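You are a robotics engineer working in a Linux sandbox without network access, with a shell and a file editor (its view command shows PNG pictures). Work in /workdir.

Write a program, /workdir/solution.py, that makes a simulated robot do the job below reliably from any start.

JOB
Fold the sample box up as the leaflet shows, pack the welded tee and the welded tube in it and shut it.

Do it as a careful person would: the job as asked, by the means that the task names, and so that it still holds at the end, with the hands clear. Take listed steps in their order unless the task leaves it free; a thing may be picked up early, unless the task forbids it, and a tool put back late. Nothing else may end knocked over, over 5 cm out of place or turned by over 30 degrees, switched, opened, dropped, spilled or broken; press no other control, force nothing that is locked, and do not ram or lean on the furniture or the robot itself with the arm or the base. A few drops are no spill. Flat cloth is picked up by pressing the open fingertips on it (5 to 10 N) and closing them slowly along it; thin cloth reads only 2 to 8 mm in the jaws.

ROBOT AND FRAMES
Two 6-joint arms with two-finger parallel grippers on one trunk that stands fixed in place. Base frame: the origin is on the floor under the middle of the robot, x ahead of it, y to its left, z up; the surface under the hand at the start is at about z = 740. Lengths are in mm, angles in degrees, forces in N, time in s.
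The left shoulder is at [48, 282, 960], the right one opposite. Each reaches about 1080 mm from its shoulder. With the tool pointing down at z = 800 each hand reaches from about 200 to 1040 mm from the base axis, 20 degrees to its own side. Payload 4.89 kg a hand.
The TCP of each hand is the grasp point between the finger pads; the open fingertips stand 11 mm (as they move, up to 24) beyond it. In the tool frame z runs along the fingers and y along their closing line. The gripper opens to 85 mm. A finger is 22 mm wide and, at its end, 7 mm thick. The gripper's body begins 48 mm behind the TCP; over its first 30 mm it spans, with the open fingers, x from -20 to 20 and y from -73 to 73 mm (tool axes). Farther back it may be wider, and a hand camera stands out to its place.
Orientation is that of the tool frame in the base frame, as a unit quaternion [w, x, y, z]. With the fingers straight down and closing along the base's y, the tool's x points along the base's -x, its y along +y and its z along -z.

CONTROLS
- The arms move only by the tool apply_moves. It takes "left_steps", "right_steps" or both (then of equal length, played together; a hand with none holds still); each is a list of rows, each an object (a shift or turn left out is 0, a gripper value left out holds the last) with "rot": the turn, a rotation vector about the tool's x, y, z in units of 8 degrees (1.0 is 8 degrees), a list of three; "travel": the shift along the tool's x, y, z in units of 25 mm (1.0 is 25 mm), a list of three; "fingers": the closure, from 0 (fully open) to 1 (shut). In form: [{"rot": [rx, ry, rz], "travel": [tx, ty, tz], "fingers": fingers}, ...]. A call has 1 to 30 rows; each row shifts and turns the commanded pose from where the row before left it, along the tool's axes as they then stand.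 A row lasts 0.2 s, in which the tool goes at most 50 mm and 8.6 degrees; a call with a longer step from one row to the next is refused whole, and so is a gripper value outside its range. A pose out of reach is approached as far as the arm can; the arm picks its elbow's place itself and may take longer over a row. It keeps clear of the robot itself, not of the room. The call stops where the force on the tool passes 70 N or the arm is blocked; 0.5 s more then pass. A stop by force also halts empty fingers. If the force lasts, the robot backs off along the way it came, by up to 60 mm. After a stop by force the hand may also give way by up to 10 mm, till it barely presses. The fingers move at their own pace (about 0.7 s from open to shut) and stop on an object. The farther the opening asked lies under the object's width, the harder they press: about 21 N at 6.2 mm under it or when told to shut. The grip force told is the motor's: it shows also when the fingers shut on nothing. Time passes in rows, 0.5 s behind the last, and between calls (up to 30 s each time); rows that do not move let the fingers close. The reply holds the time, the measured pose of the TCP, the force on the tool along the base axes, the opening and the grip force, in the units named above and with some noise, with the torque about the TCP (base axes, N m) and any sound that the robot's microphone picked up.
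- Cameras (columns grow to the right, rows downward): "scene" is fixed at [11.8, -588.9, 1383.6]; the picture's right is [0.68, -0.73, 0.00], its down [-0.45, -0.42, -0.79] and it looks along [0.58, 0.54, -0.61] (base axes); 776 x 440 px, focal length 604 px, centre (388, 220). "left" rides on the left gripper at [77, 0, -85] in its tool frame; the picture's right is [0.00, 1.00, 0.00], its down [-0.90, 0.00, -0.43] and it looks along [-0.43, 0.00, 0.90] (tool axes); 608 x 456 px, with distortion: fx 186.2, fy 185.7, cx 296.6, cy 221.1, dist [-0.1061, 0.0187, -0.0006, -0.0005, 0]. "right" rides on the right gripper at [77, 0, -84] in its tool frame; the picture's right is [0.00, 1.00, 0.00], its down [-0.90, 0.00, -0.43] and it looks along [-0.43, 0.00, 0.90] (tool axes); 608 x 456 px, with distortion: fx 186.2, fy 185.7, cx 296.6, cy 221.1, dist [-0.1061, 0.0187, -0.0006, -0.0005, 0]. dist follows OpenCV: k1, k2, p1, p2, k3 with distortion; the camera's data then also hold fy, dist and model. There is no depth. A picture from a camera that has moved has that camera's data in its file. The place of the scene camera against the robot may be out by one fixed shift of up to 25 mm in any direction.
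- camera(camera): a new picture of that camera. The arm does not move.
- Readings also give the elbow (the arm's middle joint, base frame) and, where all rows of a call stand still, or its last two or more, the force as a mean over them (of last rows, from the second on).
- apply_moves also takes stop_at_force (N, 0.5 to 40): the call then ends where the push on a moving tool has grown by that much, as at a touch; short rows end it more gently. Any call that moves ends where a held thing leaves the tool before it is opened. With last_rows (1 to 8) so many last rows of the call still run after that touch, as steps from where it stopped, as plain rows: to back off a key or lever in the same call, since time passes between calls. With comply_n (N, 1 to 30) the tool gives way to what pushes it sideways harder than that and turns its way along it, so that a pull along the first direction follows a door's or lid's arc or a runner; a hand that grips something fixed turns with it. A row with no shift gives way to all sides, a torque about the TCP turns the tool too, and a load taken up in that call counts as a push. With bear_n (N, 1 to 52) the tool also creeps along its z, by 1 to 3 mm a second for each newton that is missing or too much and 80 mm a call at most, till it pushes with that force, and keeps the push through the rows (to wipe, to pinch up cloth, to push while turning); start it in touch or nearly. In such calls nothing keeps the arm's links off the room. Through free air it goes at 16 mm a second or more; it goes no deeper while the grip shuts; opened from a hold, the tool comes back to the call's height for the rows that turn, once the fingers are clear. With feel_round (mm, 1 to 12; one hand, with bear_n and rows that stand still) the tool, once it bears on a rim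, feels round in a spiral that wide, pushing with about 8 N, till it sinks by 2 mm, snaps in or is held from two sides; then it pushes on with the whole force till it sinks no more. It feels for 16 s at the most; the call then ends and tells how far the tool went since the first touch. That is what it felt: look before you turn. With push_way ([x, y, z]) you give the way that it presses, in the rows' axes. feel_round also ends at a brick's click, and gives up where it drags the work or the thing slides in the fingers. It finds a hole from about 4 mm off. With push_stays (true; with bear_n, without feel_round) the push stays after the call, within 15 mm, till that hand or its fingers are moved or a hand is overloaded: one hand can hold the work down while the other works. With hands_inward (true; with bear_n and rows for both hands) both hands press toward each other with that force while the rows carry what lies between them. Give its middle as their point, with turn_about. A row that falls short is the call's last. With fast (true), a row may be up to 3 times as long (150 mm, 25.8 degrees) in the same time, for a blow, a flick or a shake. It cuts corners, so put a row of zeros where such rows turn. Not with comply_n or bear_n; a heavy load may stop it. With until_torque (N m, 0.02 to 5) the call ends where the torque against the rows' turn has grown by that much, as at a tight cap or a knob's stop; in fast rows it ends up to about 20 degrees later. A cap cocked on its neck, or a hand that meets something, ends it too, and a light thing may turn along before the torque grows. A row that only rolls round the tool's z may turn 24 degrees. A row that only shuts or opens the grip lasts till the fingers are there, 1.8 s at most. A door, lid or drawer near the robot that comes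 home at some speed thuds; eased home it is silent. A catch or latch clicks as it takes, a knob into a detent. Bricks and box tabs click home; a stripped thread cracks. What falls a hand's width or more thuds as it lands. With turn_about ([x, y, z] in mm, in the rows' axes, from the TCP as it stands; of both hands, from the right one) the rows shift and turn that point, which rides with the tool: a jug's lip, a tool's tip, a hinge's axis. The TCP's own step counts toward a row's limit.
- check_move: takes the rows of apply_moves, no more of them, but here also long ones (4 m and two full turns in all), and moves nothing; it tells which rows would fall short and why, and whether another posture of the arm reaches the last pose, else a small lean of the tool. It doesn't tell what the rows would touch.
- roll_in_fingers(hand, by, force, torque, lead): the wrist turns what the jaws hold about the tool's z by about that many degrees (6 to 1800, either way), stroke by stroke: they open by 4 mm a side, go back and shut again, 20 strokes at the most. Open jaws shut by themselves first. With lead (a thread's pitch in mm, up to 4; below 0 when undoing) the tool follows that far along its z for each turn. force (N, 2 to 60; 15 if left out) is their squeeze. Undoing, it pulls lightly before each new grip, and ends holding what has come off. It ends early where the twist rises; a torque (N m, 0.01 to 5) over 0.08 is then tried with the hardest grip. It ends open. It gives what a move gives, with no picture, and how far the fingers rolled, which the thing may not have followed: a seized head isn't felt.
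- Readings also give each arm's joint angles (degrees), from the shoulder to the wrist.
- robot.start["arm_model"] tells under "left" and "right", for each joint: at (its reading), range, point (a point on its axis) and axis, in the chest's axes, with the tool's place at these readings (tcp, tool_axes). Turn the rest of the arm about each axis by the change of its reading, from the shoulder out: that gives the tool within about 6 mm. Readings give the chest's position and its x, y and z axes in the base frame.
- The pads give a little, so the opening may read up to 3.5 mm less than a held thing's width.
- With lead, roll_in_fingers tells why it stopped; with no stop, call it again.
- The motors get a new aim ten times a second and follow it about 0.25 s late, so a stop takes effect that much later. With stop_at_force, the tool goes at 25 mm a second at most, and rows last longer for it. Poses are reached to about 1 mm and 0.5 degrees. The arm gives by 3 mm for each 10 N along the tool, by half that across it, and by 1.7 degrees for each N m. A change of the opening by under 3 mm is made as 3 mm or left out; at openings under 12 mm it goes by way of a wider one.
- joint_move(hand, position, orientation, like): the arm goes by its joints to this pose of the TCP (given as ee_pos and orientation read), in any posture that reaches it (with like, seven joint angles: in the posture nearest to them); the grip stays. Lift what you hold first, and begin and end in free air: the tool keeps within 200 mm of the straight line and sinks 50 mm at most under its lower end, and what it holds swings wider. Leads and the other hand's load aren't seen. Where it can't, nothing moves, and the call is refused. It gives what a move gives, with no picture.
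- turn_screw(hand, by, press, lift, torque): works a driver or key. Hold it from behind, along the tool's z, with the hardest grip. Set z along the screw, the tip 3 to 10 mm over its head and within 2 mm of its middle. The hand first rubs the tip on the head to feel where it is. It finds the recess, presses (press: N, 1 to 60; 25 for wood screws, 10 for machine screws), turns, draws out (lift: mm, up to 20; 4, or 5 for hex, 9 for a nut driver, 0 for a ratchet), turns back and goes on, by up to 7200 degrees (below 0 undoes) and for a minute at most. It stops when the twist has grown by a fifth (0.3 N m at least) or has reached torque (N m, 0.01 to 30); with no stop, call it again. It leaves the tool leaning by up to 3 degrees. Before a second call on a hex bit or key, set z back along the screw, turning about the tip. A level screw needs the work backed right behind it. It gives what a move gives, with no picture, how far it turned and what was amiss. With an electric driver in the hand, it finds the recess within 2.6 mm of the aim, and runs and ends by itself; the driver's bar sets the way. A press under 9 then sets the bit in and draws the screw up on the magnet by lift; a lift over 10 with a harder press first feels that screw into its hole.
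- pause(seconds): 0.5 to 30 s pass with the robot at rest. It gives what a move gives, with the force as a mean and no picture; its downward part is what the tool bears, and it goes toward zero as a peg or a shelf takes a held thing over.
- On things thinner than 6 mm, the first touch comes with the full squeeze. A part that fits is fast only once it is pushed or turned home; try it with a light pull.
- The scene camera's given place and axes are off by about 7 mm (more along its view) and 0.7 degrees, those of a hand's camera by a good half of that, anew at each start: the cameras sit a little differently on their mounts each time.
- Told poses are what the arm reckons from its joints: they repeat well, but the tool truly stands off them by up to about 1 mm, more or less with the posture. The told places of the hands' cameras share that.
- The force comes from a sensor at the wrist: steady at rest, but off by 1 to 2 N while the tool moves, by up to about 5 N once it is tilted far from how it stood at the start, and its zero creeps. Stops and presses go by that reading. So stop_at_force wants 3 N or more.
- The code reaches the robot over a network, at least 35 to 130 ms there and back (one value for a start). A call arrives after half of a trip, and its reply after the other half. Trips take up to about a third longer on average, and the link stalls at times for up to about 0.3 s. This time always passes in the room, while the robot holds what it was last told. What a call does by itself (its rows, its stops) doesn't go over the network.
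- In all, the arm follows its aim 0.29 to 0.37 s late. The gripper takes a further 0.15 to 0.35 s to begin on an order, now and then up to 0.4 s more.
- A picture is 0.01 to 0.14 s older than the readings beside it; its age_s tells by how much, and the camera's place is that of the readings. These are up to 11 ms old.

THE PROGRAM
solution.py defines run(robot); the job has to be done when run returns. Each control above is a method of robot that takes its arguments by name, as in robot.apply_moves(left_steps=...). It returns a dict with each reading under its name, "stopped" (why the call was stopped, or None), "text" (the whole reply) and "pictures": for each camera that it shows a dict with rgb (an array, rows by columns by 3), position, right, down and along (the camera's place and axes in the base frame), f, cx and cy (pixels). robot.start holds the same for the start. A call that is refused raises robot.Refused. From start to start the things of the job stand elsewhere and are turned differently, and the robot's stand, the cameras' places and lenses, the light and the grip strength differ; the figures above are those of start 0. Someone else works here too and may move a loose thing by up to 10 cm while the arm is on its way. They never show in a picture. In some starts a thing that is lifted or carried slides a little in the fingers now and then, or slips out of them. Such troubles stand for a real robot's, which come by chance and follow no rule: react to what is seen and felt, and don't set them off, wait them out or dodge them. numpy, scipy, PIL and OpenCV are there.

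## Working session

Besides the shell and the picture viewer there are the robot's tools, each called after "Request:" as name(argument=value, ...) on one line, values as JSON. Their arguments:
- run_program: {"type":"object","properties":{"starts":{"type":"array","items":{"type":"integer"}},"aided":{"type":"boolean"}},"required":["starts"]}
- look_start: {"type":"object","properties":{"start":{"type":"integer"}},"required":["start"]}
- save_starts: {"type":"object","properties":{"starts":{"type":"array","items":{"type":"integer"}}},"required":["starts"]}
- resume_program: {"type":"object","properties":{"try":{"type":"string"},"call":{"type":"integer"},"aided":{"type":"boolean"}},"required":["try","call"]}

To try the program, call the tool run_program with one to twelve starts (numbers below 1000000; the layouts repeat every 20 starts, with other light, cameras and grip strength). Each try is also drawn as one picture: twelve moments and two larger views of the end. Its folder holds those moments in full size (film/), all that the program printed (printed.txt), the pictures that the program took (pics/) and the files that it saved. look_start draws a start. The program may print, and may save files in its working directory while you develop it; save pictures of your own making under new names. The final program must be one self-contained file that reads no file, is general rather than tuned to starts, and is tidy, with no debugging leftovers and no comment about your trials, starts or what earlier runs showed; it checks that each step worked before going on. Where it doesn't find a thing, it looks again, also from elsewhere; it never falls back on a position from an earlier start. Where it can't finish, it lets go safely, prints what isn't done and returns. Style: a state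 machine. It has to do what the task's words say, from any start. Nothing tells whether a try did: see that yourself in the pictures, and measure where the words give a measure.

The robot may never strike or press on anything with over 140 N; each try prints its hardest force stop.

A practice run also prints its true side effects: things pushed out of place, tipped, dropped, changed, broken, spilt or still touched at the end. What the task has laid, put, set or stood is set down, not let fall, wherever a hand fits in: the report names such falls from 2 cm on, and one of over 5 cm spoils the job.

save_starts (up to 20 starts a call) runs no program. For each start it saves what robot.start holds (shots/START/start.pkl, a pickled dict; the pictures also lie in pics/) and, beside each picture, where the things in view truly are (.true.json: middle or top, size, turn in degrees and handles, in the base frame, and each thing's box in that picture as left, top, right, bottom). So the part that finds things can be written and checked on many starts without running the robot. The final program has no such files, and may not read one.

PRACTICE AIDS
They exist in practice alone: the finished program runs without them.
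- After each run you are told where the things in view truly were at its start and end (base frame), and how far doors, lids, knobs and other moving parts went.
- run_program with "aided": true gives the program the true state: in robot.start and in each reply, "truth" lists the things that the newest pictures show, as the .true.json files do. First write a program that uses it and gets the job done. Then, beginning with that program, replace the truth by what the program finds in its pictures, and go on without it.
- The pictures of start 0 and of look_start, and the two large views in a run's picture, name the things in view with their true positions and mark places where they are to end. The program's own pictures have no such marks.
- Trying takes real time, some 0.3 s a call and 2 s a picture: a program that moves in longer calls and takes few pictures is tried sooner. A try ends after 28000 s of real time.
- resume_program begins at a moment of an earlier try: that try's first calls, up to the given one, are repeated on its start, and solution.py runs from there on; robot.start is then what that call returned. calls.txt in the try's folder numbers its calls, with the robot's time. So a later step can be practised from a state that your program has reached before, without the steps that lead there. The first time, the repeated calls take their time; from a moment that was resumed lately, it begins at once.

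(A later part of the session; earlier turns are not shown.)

View /workdir/tmp/all0.png

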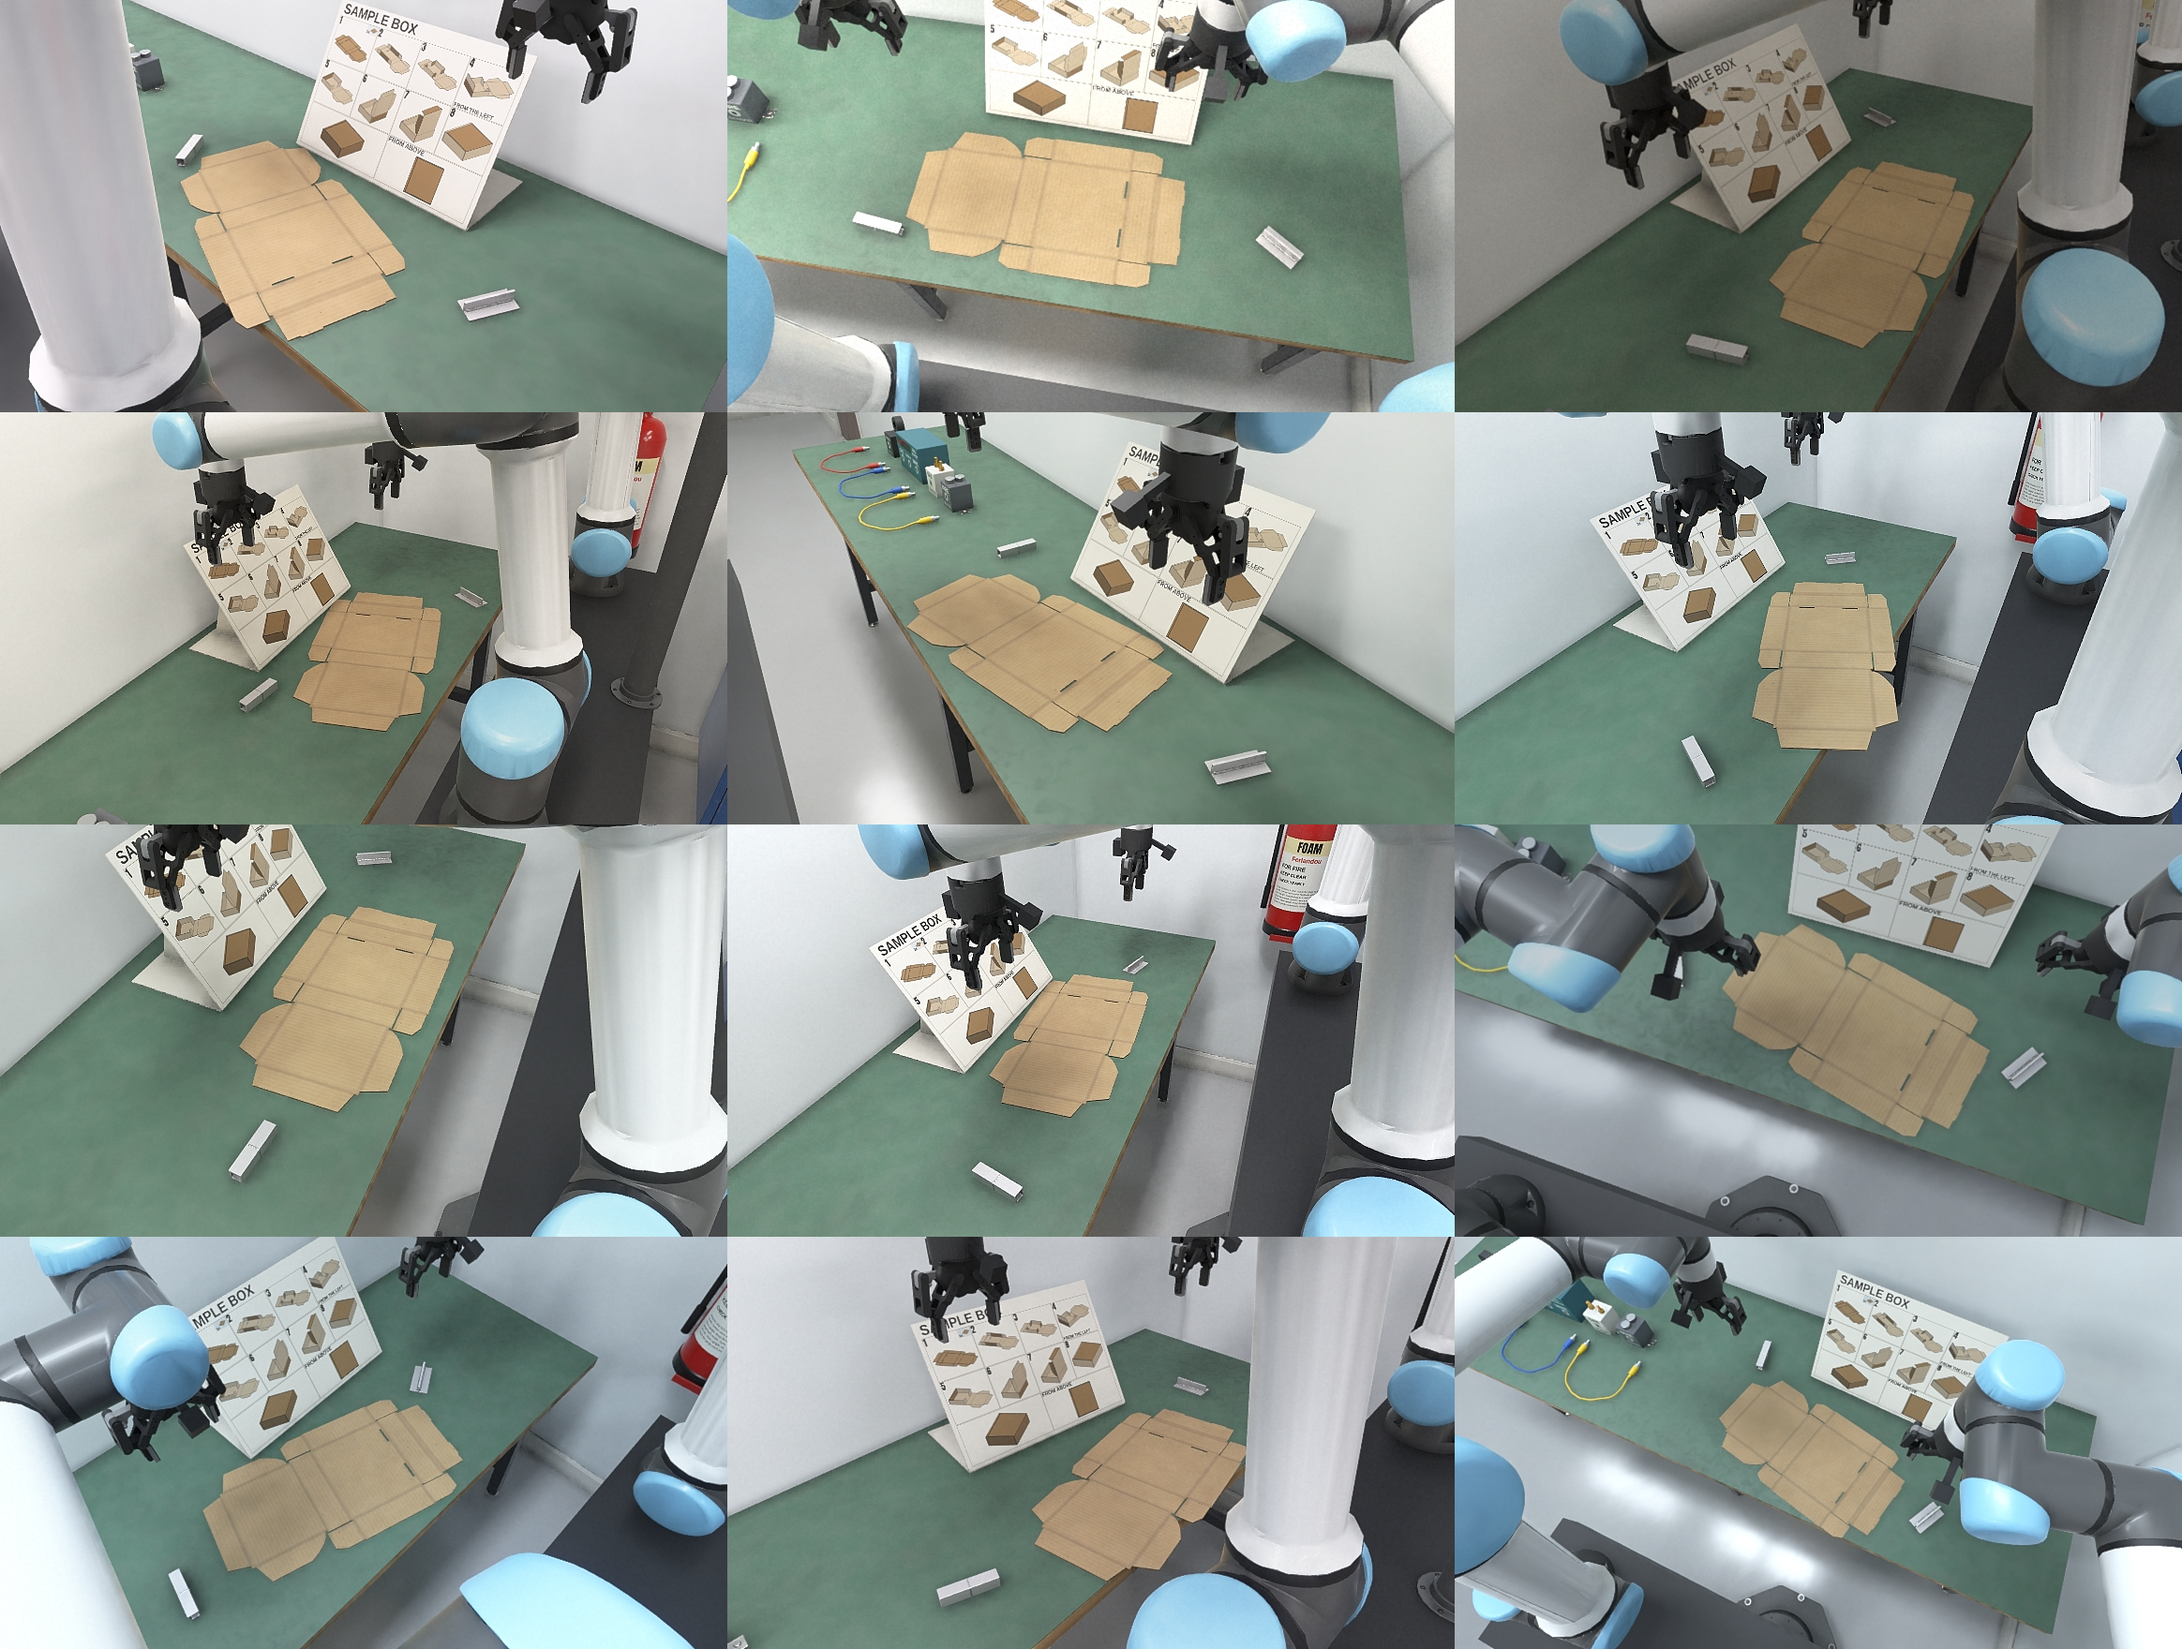

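View /workdir/tmp/all1.png

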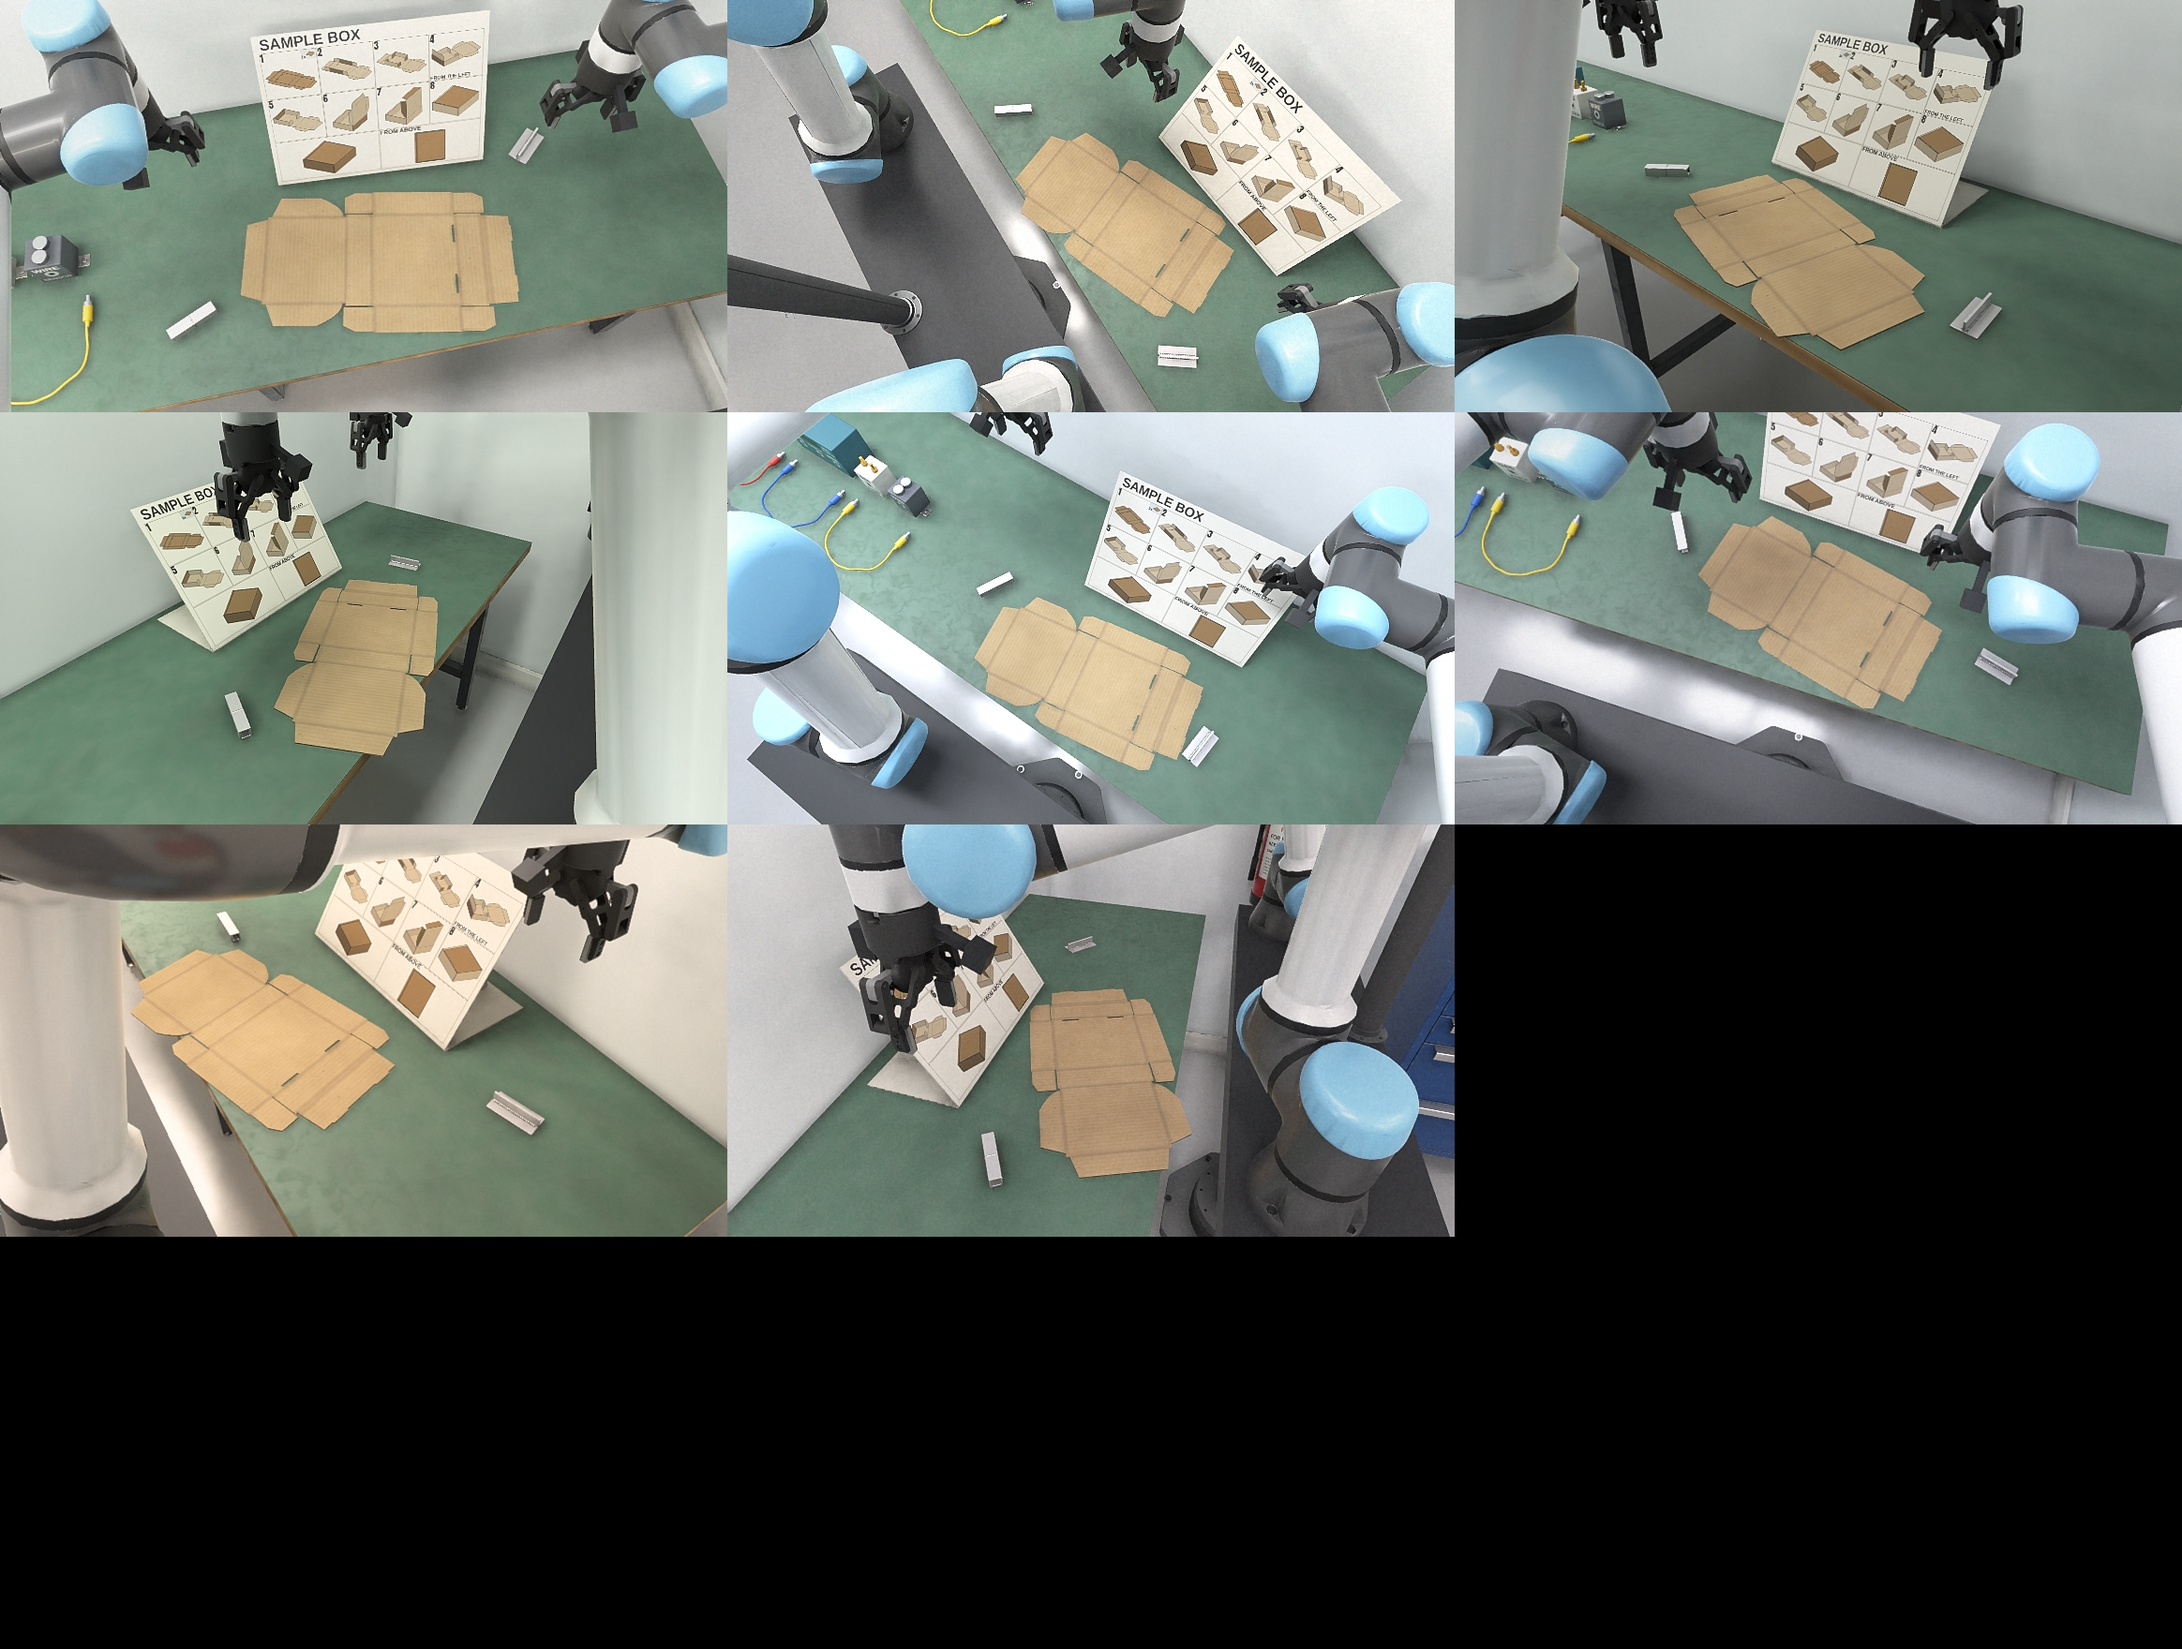

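```bash
cd /workdir; python3 -c "import mujoco; print(mujoco.__version__)"; mkdir -p dev; cat > dev/base.py <<'EOF'
import numpy as np, cv2, time, json, pickle, os
from scipy.spatial.transform import Rotation as Rot

def quat_R(q):
    return Rot.from_quat([q[1], q[2], q[3], q[0]]).as_matrix()
def R_quat(R):
    q = Rot.from_matrix(R).as_quat()
    return [float(q[3]), float(q[0]), float(q[1]), float(q[2])]
def unit(v):
    v = np.array(v, float); return v / np.linalg.norm(v)
def frame(z, x):
    z = unit(z); x = np.array(x, float); x = unit(x - z * (x @ z))
    return np.column_stack([x, np.cross(z, x), z])
DOWN = frame([0, 0, -1], [-1, 0, 0])
def rot(axis, deg):
    return Rot.from_rotvec(unit(axis) * np.radians(deg)).as_matrix()

class Bot:
    def __init__(self, robot):
        self.robot = robot
        self.last = robot.start
        self.cmd = {}
        self.sync()
        self.n = 0
    def pose(self, h):
        return np.array(self.last[h + '_ee_pos'], float), quat_R(self.last[h + '_orientation'])
    def sync(self):
        for h in ('left', 'right'):
            self.cmd[h] = self.pose(h)
    def rows(self, h, targets, n=None, f=None, step=40, ang=8):
        p, R = self.cmd[h]
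        out = []
        for (q, S) in targets:
            q = np.array(q, float)
            rv = Rot.from_matrix(R.T @ S).as_rotvec()
            k = n or int(max(1, np.ceil(np.linalg.norm(q - p) / step), np.ceil(np.degrees(np.linalg.norm(rv)) / ang)))
            d = (q - p) / k
            for i in range(k):
                row = {'travel': [float(v) for v in R.T @ d / 25], 'rot': [float(v) for v in np.degrees(rv) / k / 8]}
                if f is not None: row['fingers'] = f
                out.append(row)
                R = R @ Rot.from_rotvec(rv / k).as_matrix()
            p, R = q, S
        return out, (p, R)
    def go(self, h, *targets, f=None, step=40, ang=8, n=None, hold=0, show=True, **kw):
        rows, end = self.rows(h, targets, n, f, step, ang)
        rows += [{} for _ in range(hold)]
        for i in range(0, len(rows), 30):
            r = self.robot.apply_moves(**{h + '_steps': rows[i:i + 30]}, **kw)
            self.last = r; self.n += 1
            if r['stopped']: break
        self.cmd[h] = end
        if r['stopped'] or kw: self.cmd[h] = self.pose(h)
        if show: self.show(h)
        return r
    def show(self, h):
        r = self.last
        print('#%d t=%.1f %s p=%s err=%s F=%s w=%s stop=%s' % (self.n, r['t'], h, r[h + '_ee_pos'], np.round(self.pose(h)[0] - self.cmd[h][0], 1), r[h + '_wrist_force'], r[h + '_gripper_width'], r['stopped']))
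    def cam(self, c):
        r = self.robot.camera(camera=c); self.n += 1
        self.lastcam = r
        return r['pictures'][c]
EOF
cat > dev/e1.py <<'EOF'
def run(robot):
    print(os.getcwd(), os.listdir('.'))
    b = Bot(robot)
    print(list(robot.start.keys()))
    t0 = time.time()
    Rb = rot([0,0,1], -20)
    C = np.array([448, -33, 740.])
    r = b.go('right', (C + Rb @ [30, -80, 130], Rb @ DOWN))
    print(r['text']); print(r.keys(), r['pictures'].keys(), time.time() - t0)
    b.cam('right'); print(b.lastcam['text'], b.lastcam.keys(), time.time() - t0)
    r = b.go('right', (C + Rb @ [30, -130, 60], Rb @ DOWN))
    b.cam('right')
    r = b.go('right', (C + Rb @ [30, 50, 130], Rb @ DOWN))
    b.cam('right')
    r = b.go('right', ([600, -13, 900], frame([1, 0, -0.3], [0, 0, 1]) if 0 else frame([1, 0, 0.0], [0, 0, -1]) if 0 else rot([0,1,0], -45) @ DOWN))
    b.cam('right')
    r = b.go('right', ([550, -250, 900], DOWN))
    r = b.go('left', (C + Rb @ [30, 220, 130], Rb @ DOWN))
    b.cam('left')
    r = b.go('left', (C + Rb @ [30, 120, 100], Rb @ DOWN), f=1)
    b.cam('left')
    b.cam('scene')
    print(json.dumps(b.lastcam.get('truth')))
    print(time.time() - t0)
EOF
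cat dev/base.py dev/e1.py > solution.py
```

```text
3.10.0
```

Request:
run_program(starts=[0], aided=true)

```text
start 0: the program ran to its end; ended at 14 s after 14 calls; force stops 0; side effects: none; picture: runs/002_start0/film.png
truly, at the start (base frame, mm): sample box middle [448.0, -33.0, 741.0], turned -20.0 degrees; welded tee middle [546.0, -344.0, 750.0], turned -30.0 degrees; sample box inside top [449.0, -31.0, 743.0], turned -20.0 degrees; welded tube middle [487.0, 327.0, 750.0], turned -147.0 degrees; sample box lid flap middle [550.0, 253.0, 741.0], turned to 0.0 degrees (shut 90.0, open 0.0); sample box lid middle [518.0, 162.0, 741.0], turned to 0.0 degrees (shut 90.0, open 0.0); sample box right lid wing middle [618.0, 130.0, 741.0], turned to 0.0 degrees (shut 90.0, open 0.0); sample box left lid wing middle [419.0, 201.0, 741.0], turned to 0.0 degrees (shut 90.0, open 0.0); sample box right front ear middle [521.0, -173.0, 741.0], turned to -0.0 degrees (shut 90.0, open 0.0); leaflet middle [754.0, -13.0, 873.0], turned -89.0 degrees; sample box back wall middle [484.0, 67.0, 741.0], turned to -0.0 degrees (shut 90.0, open 0.0); sample box right back ear middle [593.0, 28.0, 741.0], turned to 0.0 degrees (shut 90.0, open 0.0); sample box left back ear middle [374.0, 106.0, 741.0], turned to 0.0 degrees (shut 90.0, open 0.0); sample box inner wall middle [394.0, -185.0, 741.0], turned to 0.0 degrees (shut 90.0, open 0.0); sample box wall top middle [403.0, -159.0, 741.0], turned to -0.0 degrees (shut 90.0, open 0.0); sample box right side middle [557.0, -72.0, 741.0], turned to 0.0 degrees (shut 90.0, open 0.0)
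truly, at the end (base frame, mm): sample box middle [448.0, -33.0, 741.0], turned -20.0 degrees; welded tee middle [546.0, -344.0, 750.0], turned -30.0 degrees; sample box inside top [449.0, -31.0, 743.0], turned -20.0 degrees; welded tube middle [487.0, 327.0, 750.0], turned -147.0 degrees; sample box back wall middle [484.0, 67.0, 741.0], turned to -0.0 degrees (shut 90.0, open 0.0); sample box right back ear middle [593.0, 28.0, 741.0], turned to 0.0 degrees (shut 90.0, open 0.0); sample box lid middle [518.0, 162.0, 741.0], turned to 0.0 degrees (shut 90.0, open 0.0); sample box right lid wing middle [618.0, 130.0, 741.0], turned to 0.0 degrees (shut 90.0, open 0.0); sample box right side middle [557.0, -72.0, 741.0], turned to 0.0 degrees (shut 90.0, open 0.0); sample box left back ear middle [374.0, 106.0, 741.0], turned to 0.0 degrees (shut 90.0, open 0.0); sample box right front ear middle [521.0, -173.0, 741.0], turned to -0.0 degrees (shut 90.0, open 0.0); sample box left lid wing middle [419.0, 201.0, 741.0], turned to 0.0 degrees (shut 90.0, open 0.0); sample box lid flap middle [550.0, 253.0, 741.0], turned to 0.0 degrees (shut 90.0, open 0.0); sample box left side middle [339.0, 6.0, 741.0], turned to 0.0 degrees (shut 90.0, open 0.0); sample box inner wall middle [394.0, -185.0, 741.0], turned to 0.0 degrees (shut 90.0, open 0.0); sample box wall top middle [403.0, -159.0, 741.0], turned to -0.0 degrees (shut 90.0, open 0.0)
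truly, parts that move: sample box lid flap turns from 90 (shut) to 0 (open) degrees: 0 at the start, 0 to 0 on the way, 0 at the end; sample box lid turns from 90 (shut) to 0 (open) degrees: 0 at the start, 0 to 0 on the way, 0 at the end; sample box right lid wing turns from 90 (shut) to 0 (open) degrees: 0 at the start, 0 to 0 on the way, 0 at the end; sample box left lid wing turns from 90 (shut) to 0 (open) degrees: 0 at the start, 0 to 0 on the way, 0 at the end; sample box right front ear turns from 90 (shut) to 0 (open) degrees: -0 at the start, -0 to -0 on the way, -0 at the end; sample box back wall turns from 90 (shut) to 0 (open) degrees: -0 at the start, -0 to -0 on the way, -0 at the end; sample box right back ear turns from 90 (shut) to 0 (open) degrees: 0 at the start, 0 to 0 on the way, 0 at the end; sample box left back ear turns from 90 (shut) to 0 (open) degrees: 0 at the start, 0 to 0 on the way, 0 at the end
740.0, 760.0]}, {"name": "sample box back wall", "centre": [484.0, 67.0, 741.0], "moves": "turns", "axis": [0.94, -0.34, 0.0], "pivot": [475.0, 44.0, 741.0], "now": -0.0, "shut_open": [90.0, 0.0]}, {"name": "sample box right back ear", "centre": [593.0, 28.0, 741.0], "handles": [[596.0, 49.0, 741.0]], "moves": "turns", "axis": [0.94, -0.34, 0.0], "pivot": [584.0, 2.0, 741.0], "now": 0.0, "shut_open": [90.0, 0.0]}, {"name": "sample box lid", "centre": [518.0, 162.0, 741.0], "moves": "turns", "axis": [0.94, -0.34, 0.0], "pivot": [492.0, 90.0, 741.0], "now": 0.0, "shut_open": [90.0, 0.0]}, {"name": "sample box right lid wing", "centre": [618.0, 130.0, 741.0], "handles": [[636.0, 136.0, 741.0]], "moves": "turns", "axis": [-0.34, -0.94, 0.0], "pivot": [600.0, 133.0, 741.0], "now": 0.0, "shut_open": [90.0, 0.0]}, {"name": "sample box right side", "centre":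 [557.0, -72.0, 741.0], "moves": "turns", "axis": [-0.34, -0.94, 0.0], "pivot": [534.0, -64.0, 741.0], "now": 0.0, "shut_open": [90.0, 0.0]}, {"name": "sample box left back ear", "centre": [374.0, 106.0, 741.0], "handles": [[391.0, 122.0, 741.0]], "moves": "turns", "axis": [0.94, -0.34, 0.0], "pivot": [364.0, 80.0, 741.0], "now": 0.0, "shut_open": [90.0, 0.0]}, {"name": "sample box right front ear", "centre": [521.0, -173.0, 741.0], "handles": [[509.0, -193.0, 741.0]], "moves": "turns", "axis": [-0.94, 0.34, 0.0], "pivot": [532.0, -146.0, 741.0], "now": -0.0, "shut_open": [90.0, 0.0]}, {"name": "sample box left lid wing", "centre": [419.0, 201.0, 741.0], "handles": [[410.0, 216.0, 741.0]], "moves": "turns", "axis": [0.34, 0.94, 0.0], "pivot": [436.0, 192.0, 741.0], "now": 0.0, "shut_open": [90.0, 0.0]}, {"name": "sample box lid flap", "centre": [550.0, 253.0, 741.0], "handles": [[555.0, 265.0, 741.0]], "moves": "turns", "axis": [0.94, -0.34, 0.0], "pivot": [543.0, 234.0, 741.0], "now": 0.0, "shut_open": [90.0, 0.0]}, {"name": "sample box left side", "centre": [339.0, 6.0, 741.0], "moves": "turns", "axis": [0.34, 0.94, 0.0], "pivot": [362.0, -2.0, 741.0], "now": 0.0, "shut_open": [90.0, 0.0]}, {"name": "sample box inner wall", "centre": [394.0, -185.0, 741.0], "handles": [[388.0, -200.0, 741.0]], "moves": "turns", "axis": [-0.94, 0.34, 0.0], "pivot": [402.0, -162.0, 741.0], "now": 0.0, "shut_open": [90.0, 0.0]}, {"name": "sample box wall top", "centre": [403.0, -159.0, 741.0], "moves": "turns", "axis": [-0.94, 0.34, 0.0], "pivot": [404.0, -156.0, 741.0], "now": -0.0, "shut_open": [90.0, 0.0]}]
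19.90298891067505
```

```bash
cd /workdir; ls runs/002_start0 runs/002_start0/*/; cut -c1-400 runs/002_start0/printed.txt; cat runs/002_start0/calls.txt | cut -c1-200
```

```text
runs/002_start0:
calls.txt
film
film.png
pics
printed.txt
solution.py

runs/002_start0/film/:
00_0s.png
01_0s.png
02_6s.png
03_6s.png
04_6s.png
05_12s.png
06_12s.png
07_14s.png
08_14s.png
09_14s.png
10_14s.png
11_14s.png

runs/002_start0/pics/:
000_left.json
000_left.png
000_right.json
000_right.png
000_scene.json
000_scene.png
002_right.json
002_right.png
004_right.json
004_right.png
007_right.json
007_right.png
009_right.json
009_right.png
013_left.json
013_left.png
015_left.json
015_left.png
016_scene.json
016_scene.png
/workdir/runs/002_start0 ['.link', 'solution.py', 'printed.txt', 'pics']
['stopped', 'text', 't', 'left_ee_pos', 'left_orientation', 'left_wrist_force', 'left_wrist_torque', 'left_gripper_width', 'left_grasp_force', 'left_joint angles', 'left_elbow', 'right_ee_pos', 'right_orientation', 'right_wrist_force', 'right_wrist_torque', 'right_gripper_width', 'right_grasp_force', 'right_joint angles', 'right_elbow', 'chest position', 'chest axes', 'truth', 'pictures', 'arm_mod
#1 t=2.6 right p=[448.6, -117.8, 869.7] err=[-0.2  0.6 -0.3] F=[0.1, -0.1, 0.4] w=85.3 stop=None
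t: 2.6
left_ee_pos: [595.2, 240.1, 1077.2]
left_orientation: [-0.001, -0.001, 1.0, 0.0]
left_wrist_force: [0.2, 0.3, 0.2]
left_wrist_torque: [-0.03, 0.03, 0.0]
left_gripper_width: 85.3
left_grasp_force: 0.0
left_joint angles: [4.9, 8.4, 0.0, 90.6, 98.9, 90.0, 5.0]
left_elbow: [121.0, 407.9, 1380.1]
right_ee_pos: [448.6, -117.8, 869.7]
right_orientation: [-0.001, 0.173, 0.985, 0.001]
right_wrist_force: [0.1, -0.1, 0.4]
right_wrist_torque: [0.01, 0.01, 0.02]
right_gripper_width: 85.3
right_grasp_force: 0.0
right_joint angles: [22.0, 11.4, 0.0, 121.0, 132.5, 89.9, 41.9]
right_elbow: [134.9, -382.0, 1376.9]
right joints allow a turn about the tool's z of: [130.0, -210.0]
chest position: [-0.1, 0.1, 959.8]
chest axes: [[1.0, 0.0, 0.0], [0.0, 1.0, -0.0001], [0.0, 0.0001, 1.0]]
dict_keys(['stopped', 'text', 't', 'left_ee_pos', 'left_orientation', 'left_wrist_force', 'left_wrist_torque', 'left_gripper_width', 'left_grasp_force', 'left_joint angles', 'left_elbow', 'right_ee_pos', 'right_orientation', 'right_wrist_force', 'right_wrist_torque', 'right_gripper_width', 'right_grasp_force', 'right_joint angles', 'right_elbow', "right joints allow a turn about the tool's z of", 
taken dict_keys(['stopped', 'text', 'taken', 'truth', 'pictures']) 3.8479859828948975
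#3 t=3.9 right p=[431.6, -166.0, 799.5] err=[-0.1 -0.6 -0.5] F=[-0.1, -0.4, 0.5] w=85.3 stop=None
#5 t=5.7 right p=[493.4, 3.5, 869.9] err=[ 0.1 -0.2 -0.1] F=[-0.4, 0.0, -0.1] w=85.3 stop=None
#7 t=8.0 right p=[600.0, -13.0, 900.3] err=[0.  0.  0.3] F=[-0.8, 0.5, -0.3] w=85.3 stop=None
#9 t=10.2 right p=[549.4, -251.0, 899.8] err=[-0.6 -1.  -0.2] F=[0.0, 0.0, 0.0] w=85.3 stop=None
#10 t=12.1 left p=[551.1, 162.9, 869.9] err=[-0.3 -0.6 -0.1] F=[0.2, 0.5, 0.4] w=85.3 stop=None
#12 t=14.1 left p=[517.3, 69.1, 840.4] err=[ 0.1 -0.4  0.4] F=[-0.4, 0.6, 0.2] w=0.0 stop=None
[{"name": "sample box", "centre": [448.0, -33.0, 741.0], "size": [183.0, 163.0, 3.0], "yaw": -20.0, "tilt": 0, "foot_top_z": [740.0, 743.0]}, {"name": "welded tee", "centre": [546.0, -344.0, 750.0], "size": [80.0, 40.0, 21.0], "yaw": -30.0, "tilt": 0, "foot_top_z": [740.0, 761.0]}, {"name": "sample box inside", "top": [449.0, -31.0, 743.0], "size": [156.0, 126.0], "yaw": -20.0}, {"name": "welded t
19.90298891067505
1 2.6 s apply_moves
2 2.7 s camera
3 3.9 s apply_moves
4 4.0 s camera
5 5.7 s apply_moves
6 5.8 s camera
7 8.0 s apply_moves
8 8.0 s camera
9 10.2 s apply_moves
10 12.1 s apply_moves
11 12.2 s camera
12 14.1 s apply_moves
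13 14.1 s camera
14 14.2 s camera
```

View /workdir/runs/002_start0/film.png

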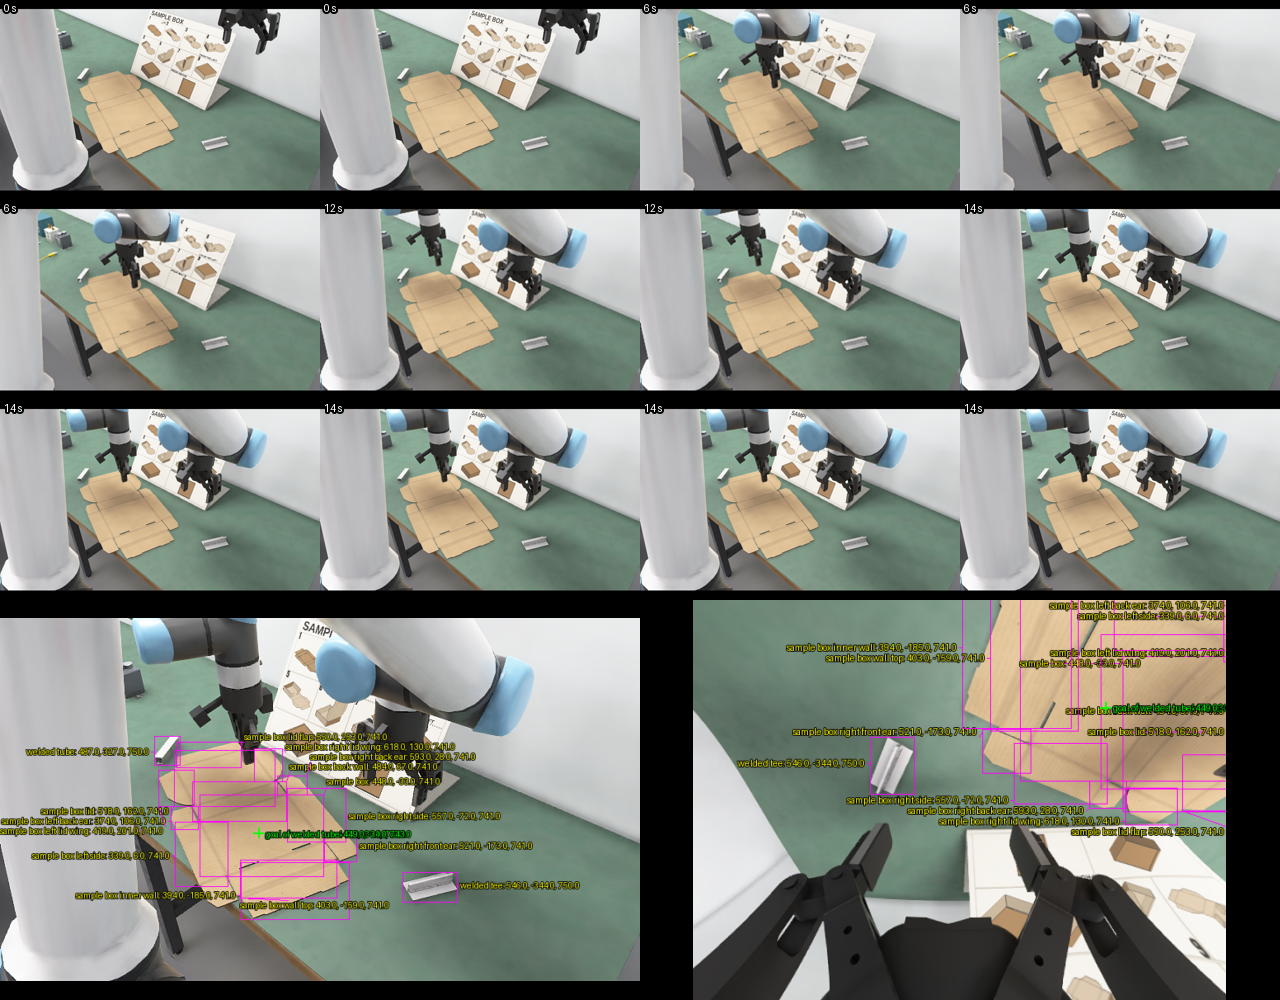

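```bash
cd /workdir; cat > dev/mont.py <<'EOF'
import sys
from PIL import Image, ImageDraw
def mont(files, out, cols=2, scale=1.0):
    ims=[Image.open(f).convert('RGB') for f in files]
    ims=[im.resize((int(im.width*scale),int(im.height*scale)),Image.LANCZOS) for im in ims]
    w=max(i.width for i in ims); h=max(i.height for i in ims)
    W=Image.new('RGB',(w*min(cols,len(ims)),h*((len(ims)+cols-1)//cols)))
    for k,(im,f) in enumerate(zip(ims,files)):
        ImageDraw.Draw(im).text((3,3),f.split('/')[-1],fill=(255,0,0))
        W.paste(im,((k%cols)*w,(k//cols)*h))
    W.save(out)
if __name__=='__main__':
    mont(sys.argv[3:], 'tmp/m.png', int(sys.argv[1]), float(sys.argv[2]))
EOF
cd /workdir; python3 dev/mont.py 2 1.3 runs/002_start0/pics/00[2479]_right.png runs/002_start0/pics/01[35]_left.png
```

```text
(no output)
```

View /workdir/tmp/m.png

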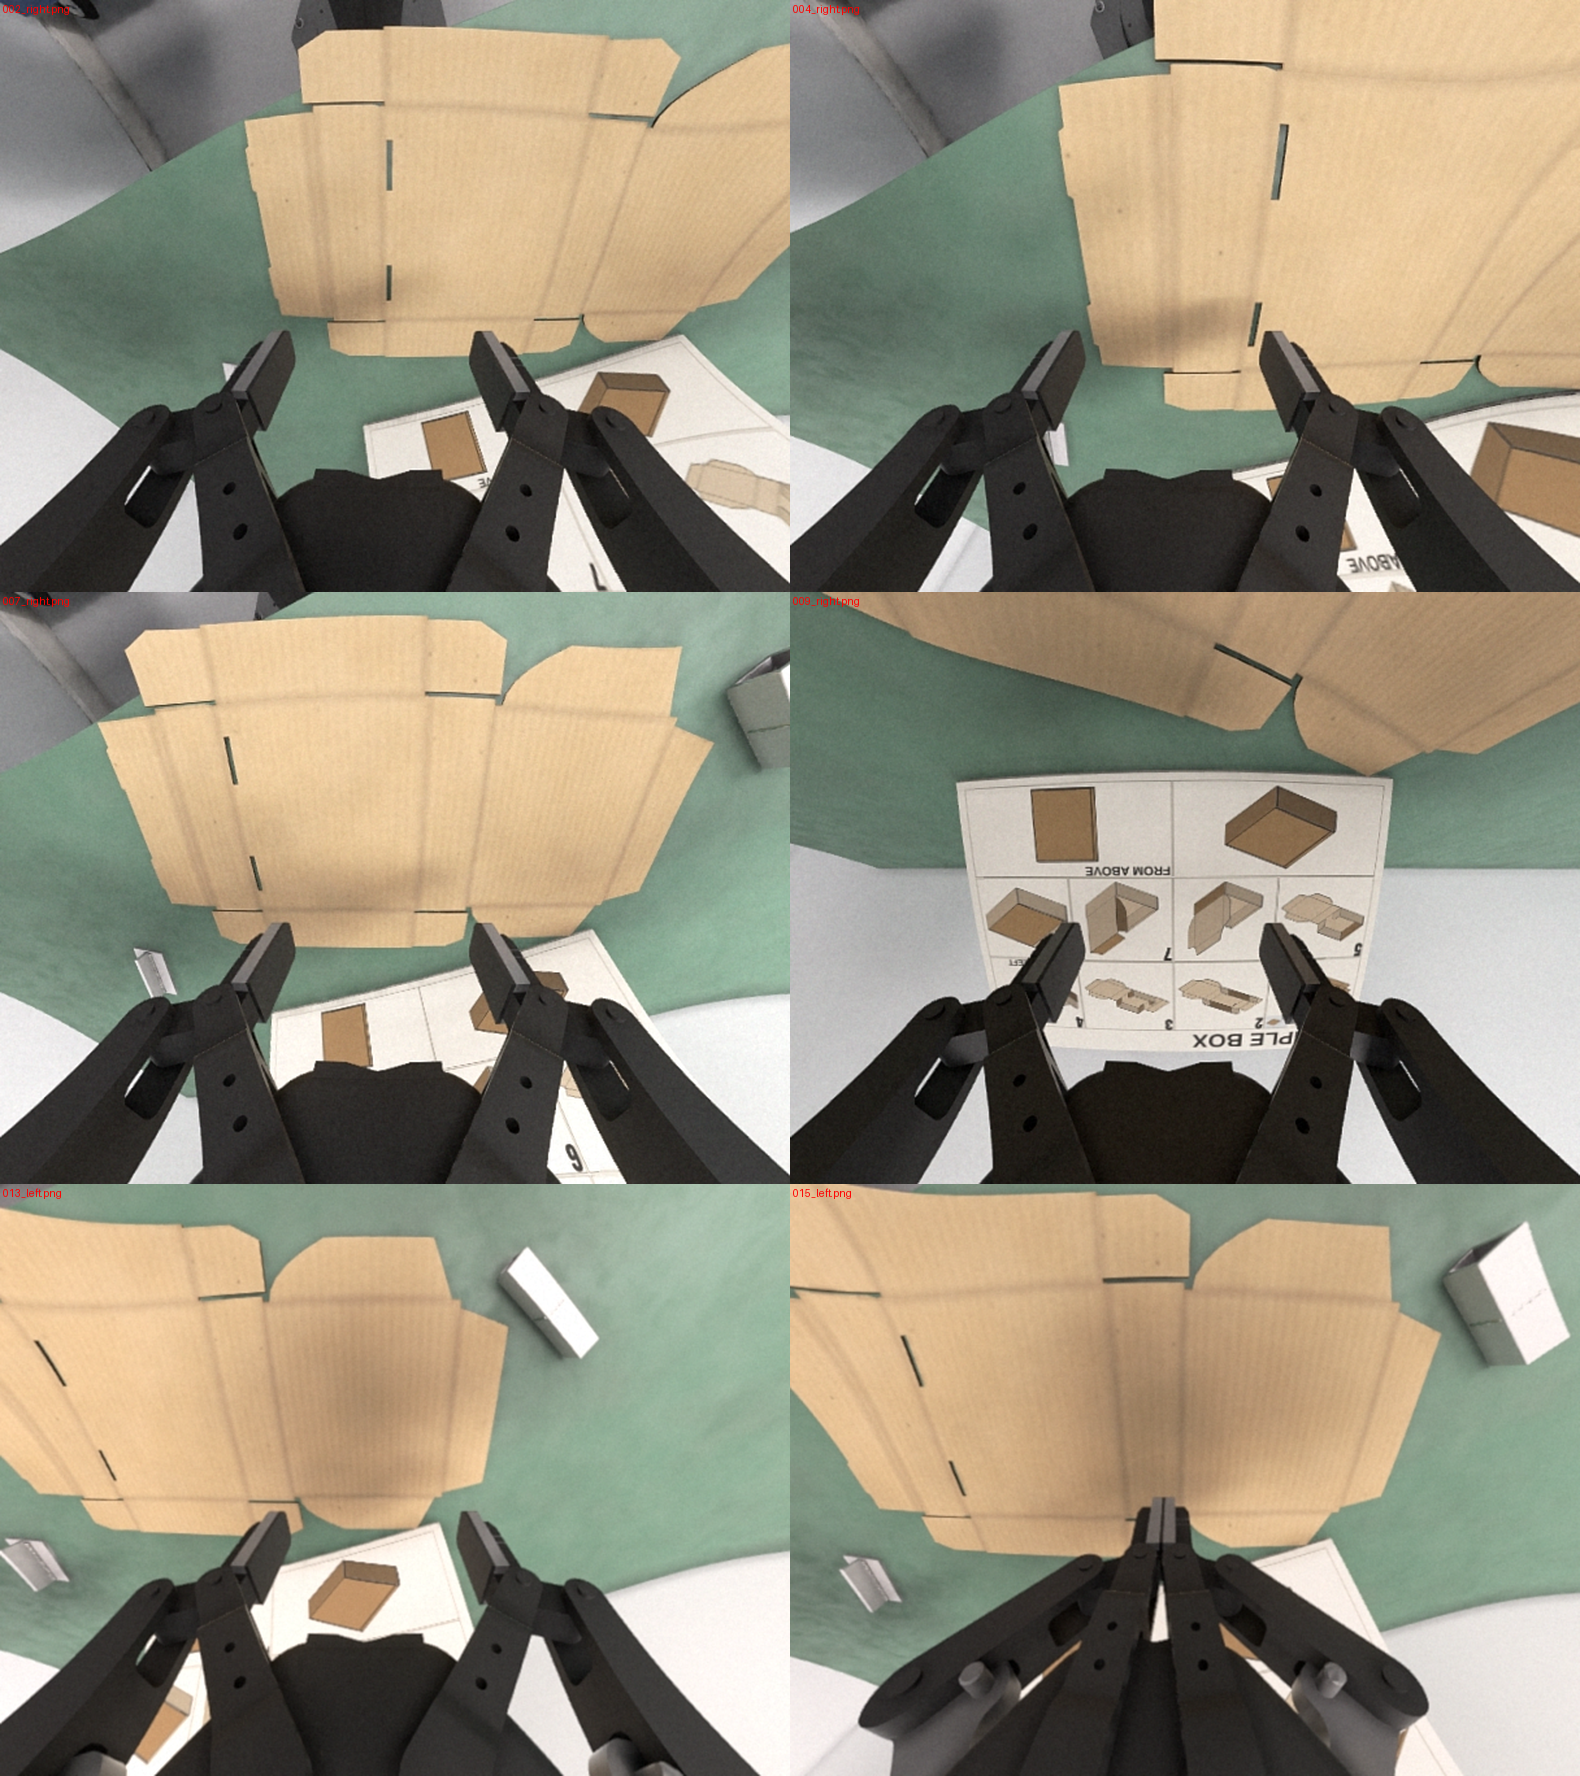

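```bash
cd /workdir; cat > dev/vis.py <<'EOF'
import numpy as np, cv2, json
def load(path):
    c=json.load(open(path.replace('.png','.json')))
    c={k:(np.array(v) if isinstance(v,list) else v) for k,v in c.items()}
    c['rgb']=cv2.imread(path)[:,:,::-1].copy()
    return c
def project(c,P):
    d=np.asarray(P,float)-c['position']
    z=d@c['along']; zz=np.maximum(z,1e-3)
    x=d@c['right']/zz; y=d@c['down']/zz
    r2=x*x+y*y
    if 'dist' in c:
        k1,k2,p1,p2,k3=c['dist']
        g=1+k1*r2+k2*r2*r2+k3*r2**3
        x,y=x*g+2*p1*x*y+p2*(r2+2*x*x), y*g+p1*(r2+2*y*y)+2*p2*x*y
    uv=np.stack([c['f']*x+c['cx'],c.get('fy',c['f'])*y+c['cy']],-1)
    uv[(z<1)|(r2>6)]=-1e4
    return uv
def ortho(c,C,yaw,xr,yr,s,z=742.5):
    xs=np.arange(xr[0],xr[1],1/s); ys=np.arange(yr[0],yr[1],1/s)
    Y,X=np.meshgrid(ys,xs)
    a=np.radians(yaw)
    P=np.stack([C[0]+X*np.cos(a)-Y*np.sin(a),C[1]+X*np.sin(a)+Y*np.cos(a),X*0+z],-1)
    uv=project(c,P).astype(np.float32)
    return cv2.remap(c['rgb'],uv[...,0],uv[...,1],cv2.INTER_CUBIC)
def grid(im,xr,yr,s,step=20):
    im=im.copy(); ov=im.copy()
    for x in range(int(np.ceil(xr[0]/step))*step,xr[1],step):
        cv2.line(ov,(0,int((x-xr[0])*s)),(im.shape[1],int((x-xr[0])*s)),(0,0,255),1)
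        cv2.putText(im,str(x),(0,int((x-xr[0])*s)),0,0.4,(255,0,0))
    for y in range(int(np.ceil(yr[0]/step))*step,yr[1],step):
        cv2.line(ov,(int((y-yr[0])*s),0),(int((y-yr[0])*s),im.shape[0]),(0,0,255),1)
        cv2.putText(im,str(y),(int((y-yr[0])*s),12),0,0.4,(255,0,0))
    return cv2.addWeighted(im,0.75,ov,0.25,0)
def save(n,im): cv2.imwrite(n,im[:,:,::-1])
EOF
python3 -c "
import sys; sys.path.insert(0,'dev')
from vis import *
xr=(-160,160); yr=(-200,340); s=3.5
a=ortho(load('runs/002_start0/pics/002_right.png'),(448,-33),-20,xr,yr,s)
b=ortho(load('runs/002_start0/pics/013_left.png'),(448,-33),-20,xr,yr,s)
k=int((100+200)*s)
a[:,k:]=b[:,k:]
save('tmp/m.png',grid(a,xr,yr,s))
"; cat runs/002_start0/pics/002_right.json runs/002_start0/pics/013_left.json
```

```text
{"position": [375.7, -92.9, 954.0], "right": [0.3403, 0.9403, -0.0011], "down": [0.8495, -0.307, 0.4291], "along": [0.4032, -0.1469, -0.9033], "f": 186.2, "cx": 296.6, "cy": 221.1, "fy": 185.7, "dist": [-0.1061, 0.0187, -0.0006, -0.0005, 0], "model": "radial", "age_s": 0.118}{"position": [478.8, 188.5, 953.9], "right": [0.3368, 0.9416, -0.0019], "down": [0.8502, -0.3033, 0.4303], "along": [0.4046, -0.1465, -0.9027], "f": 186.2, "cx": 296.6, "cy": 221.1, "fy": 185.7, "dist": [-0.1061, 0.0187, -0.0006, -0.0005, 0], "model": "radial", "age_s": 0.112}
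```

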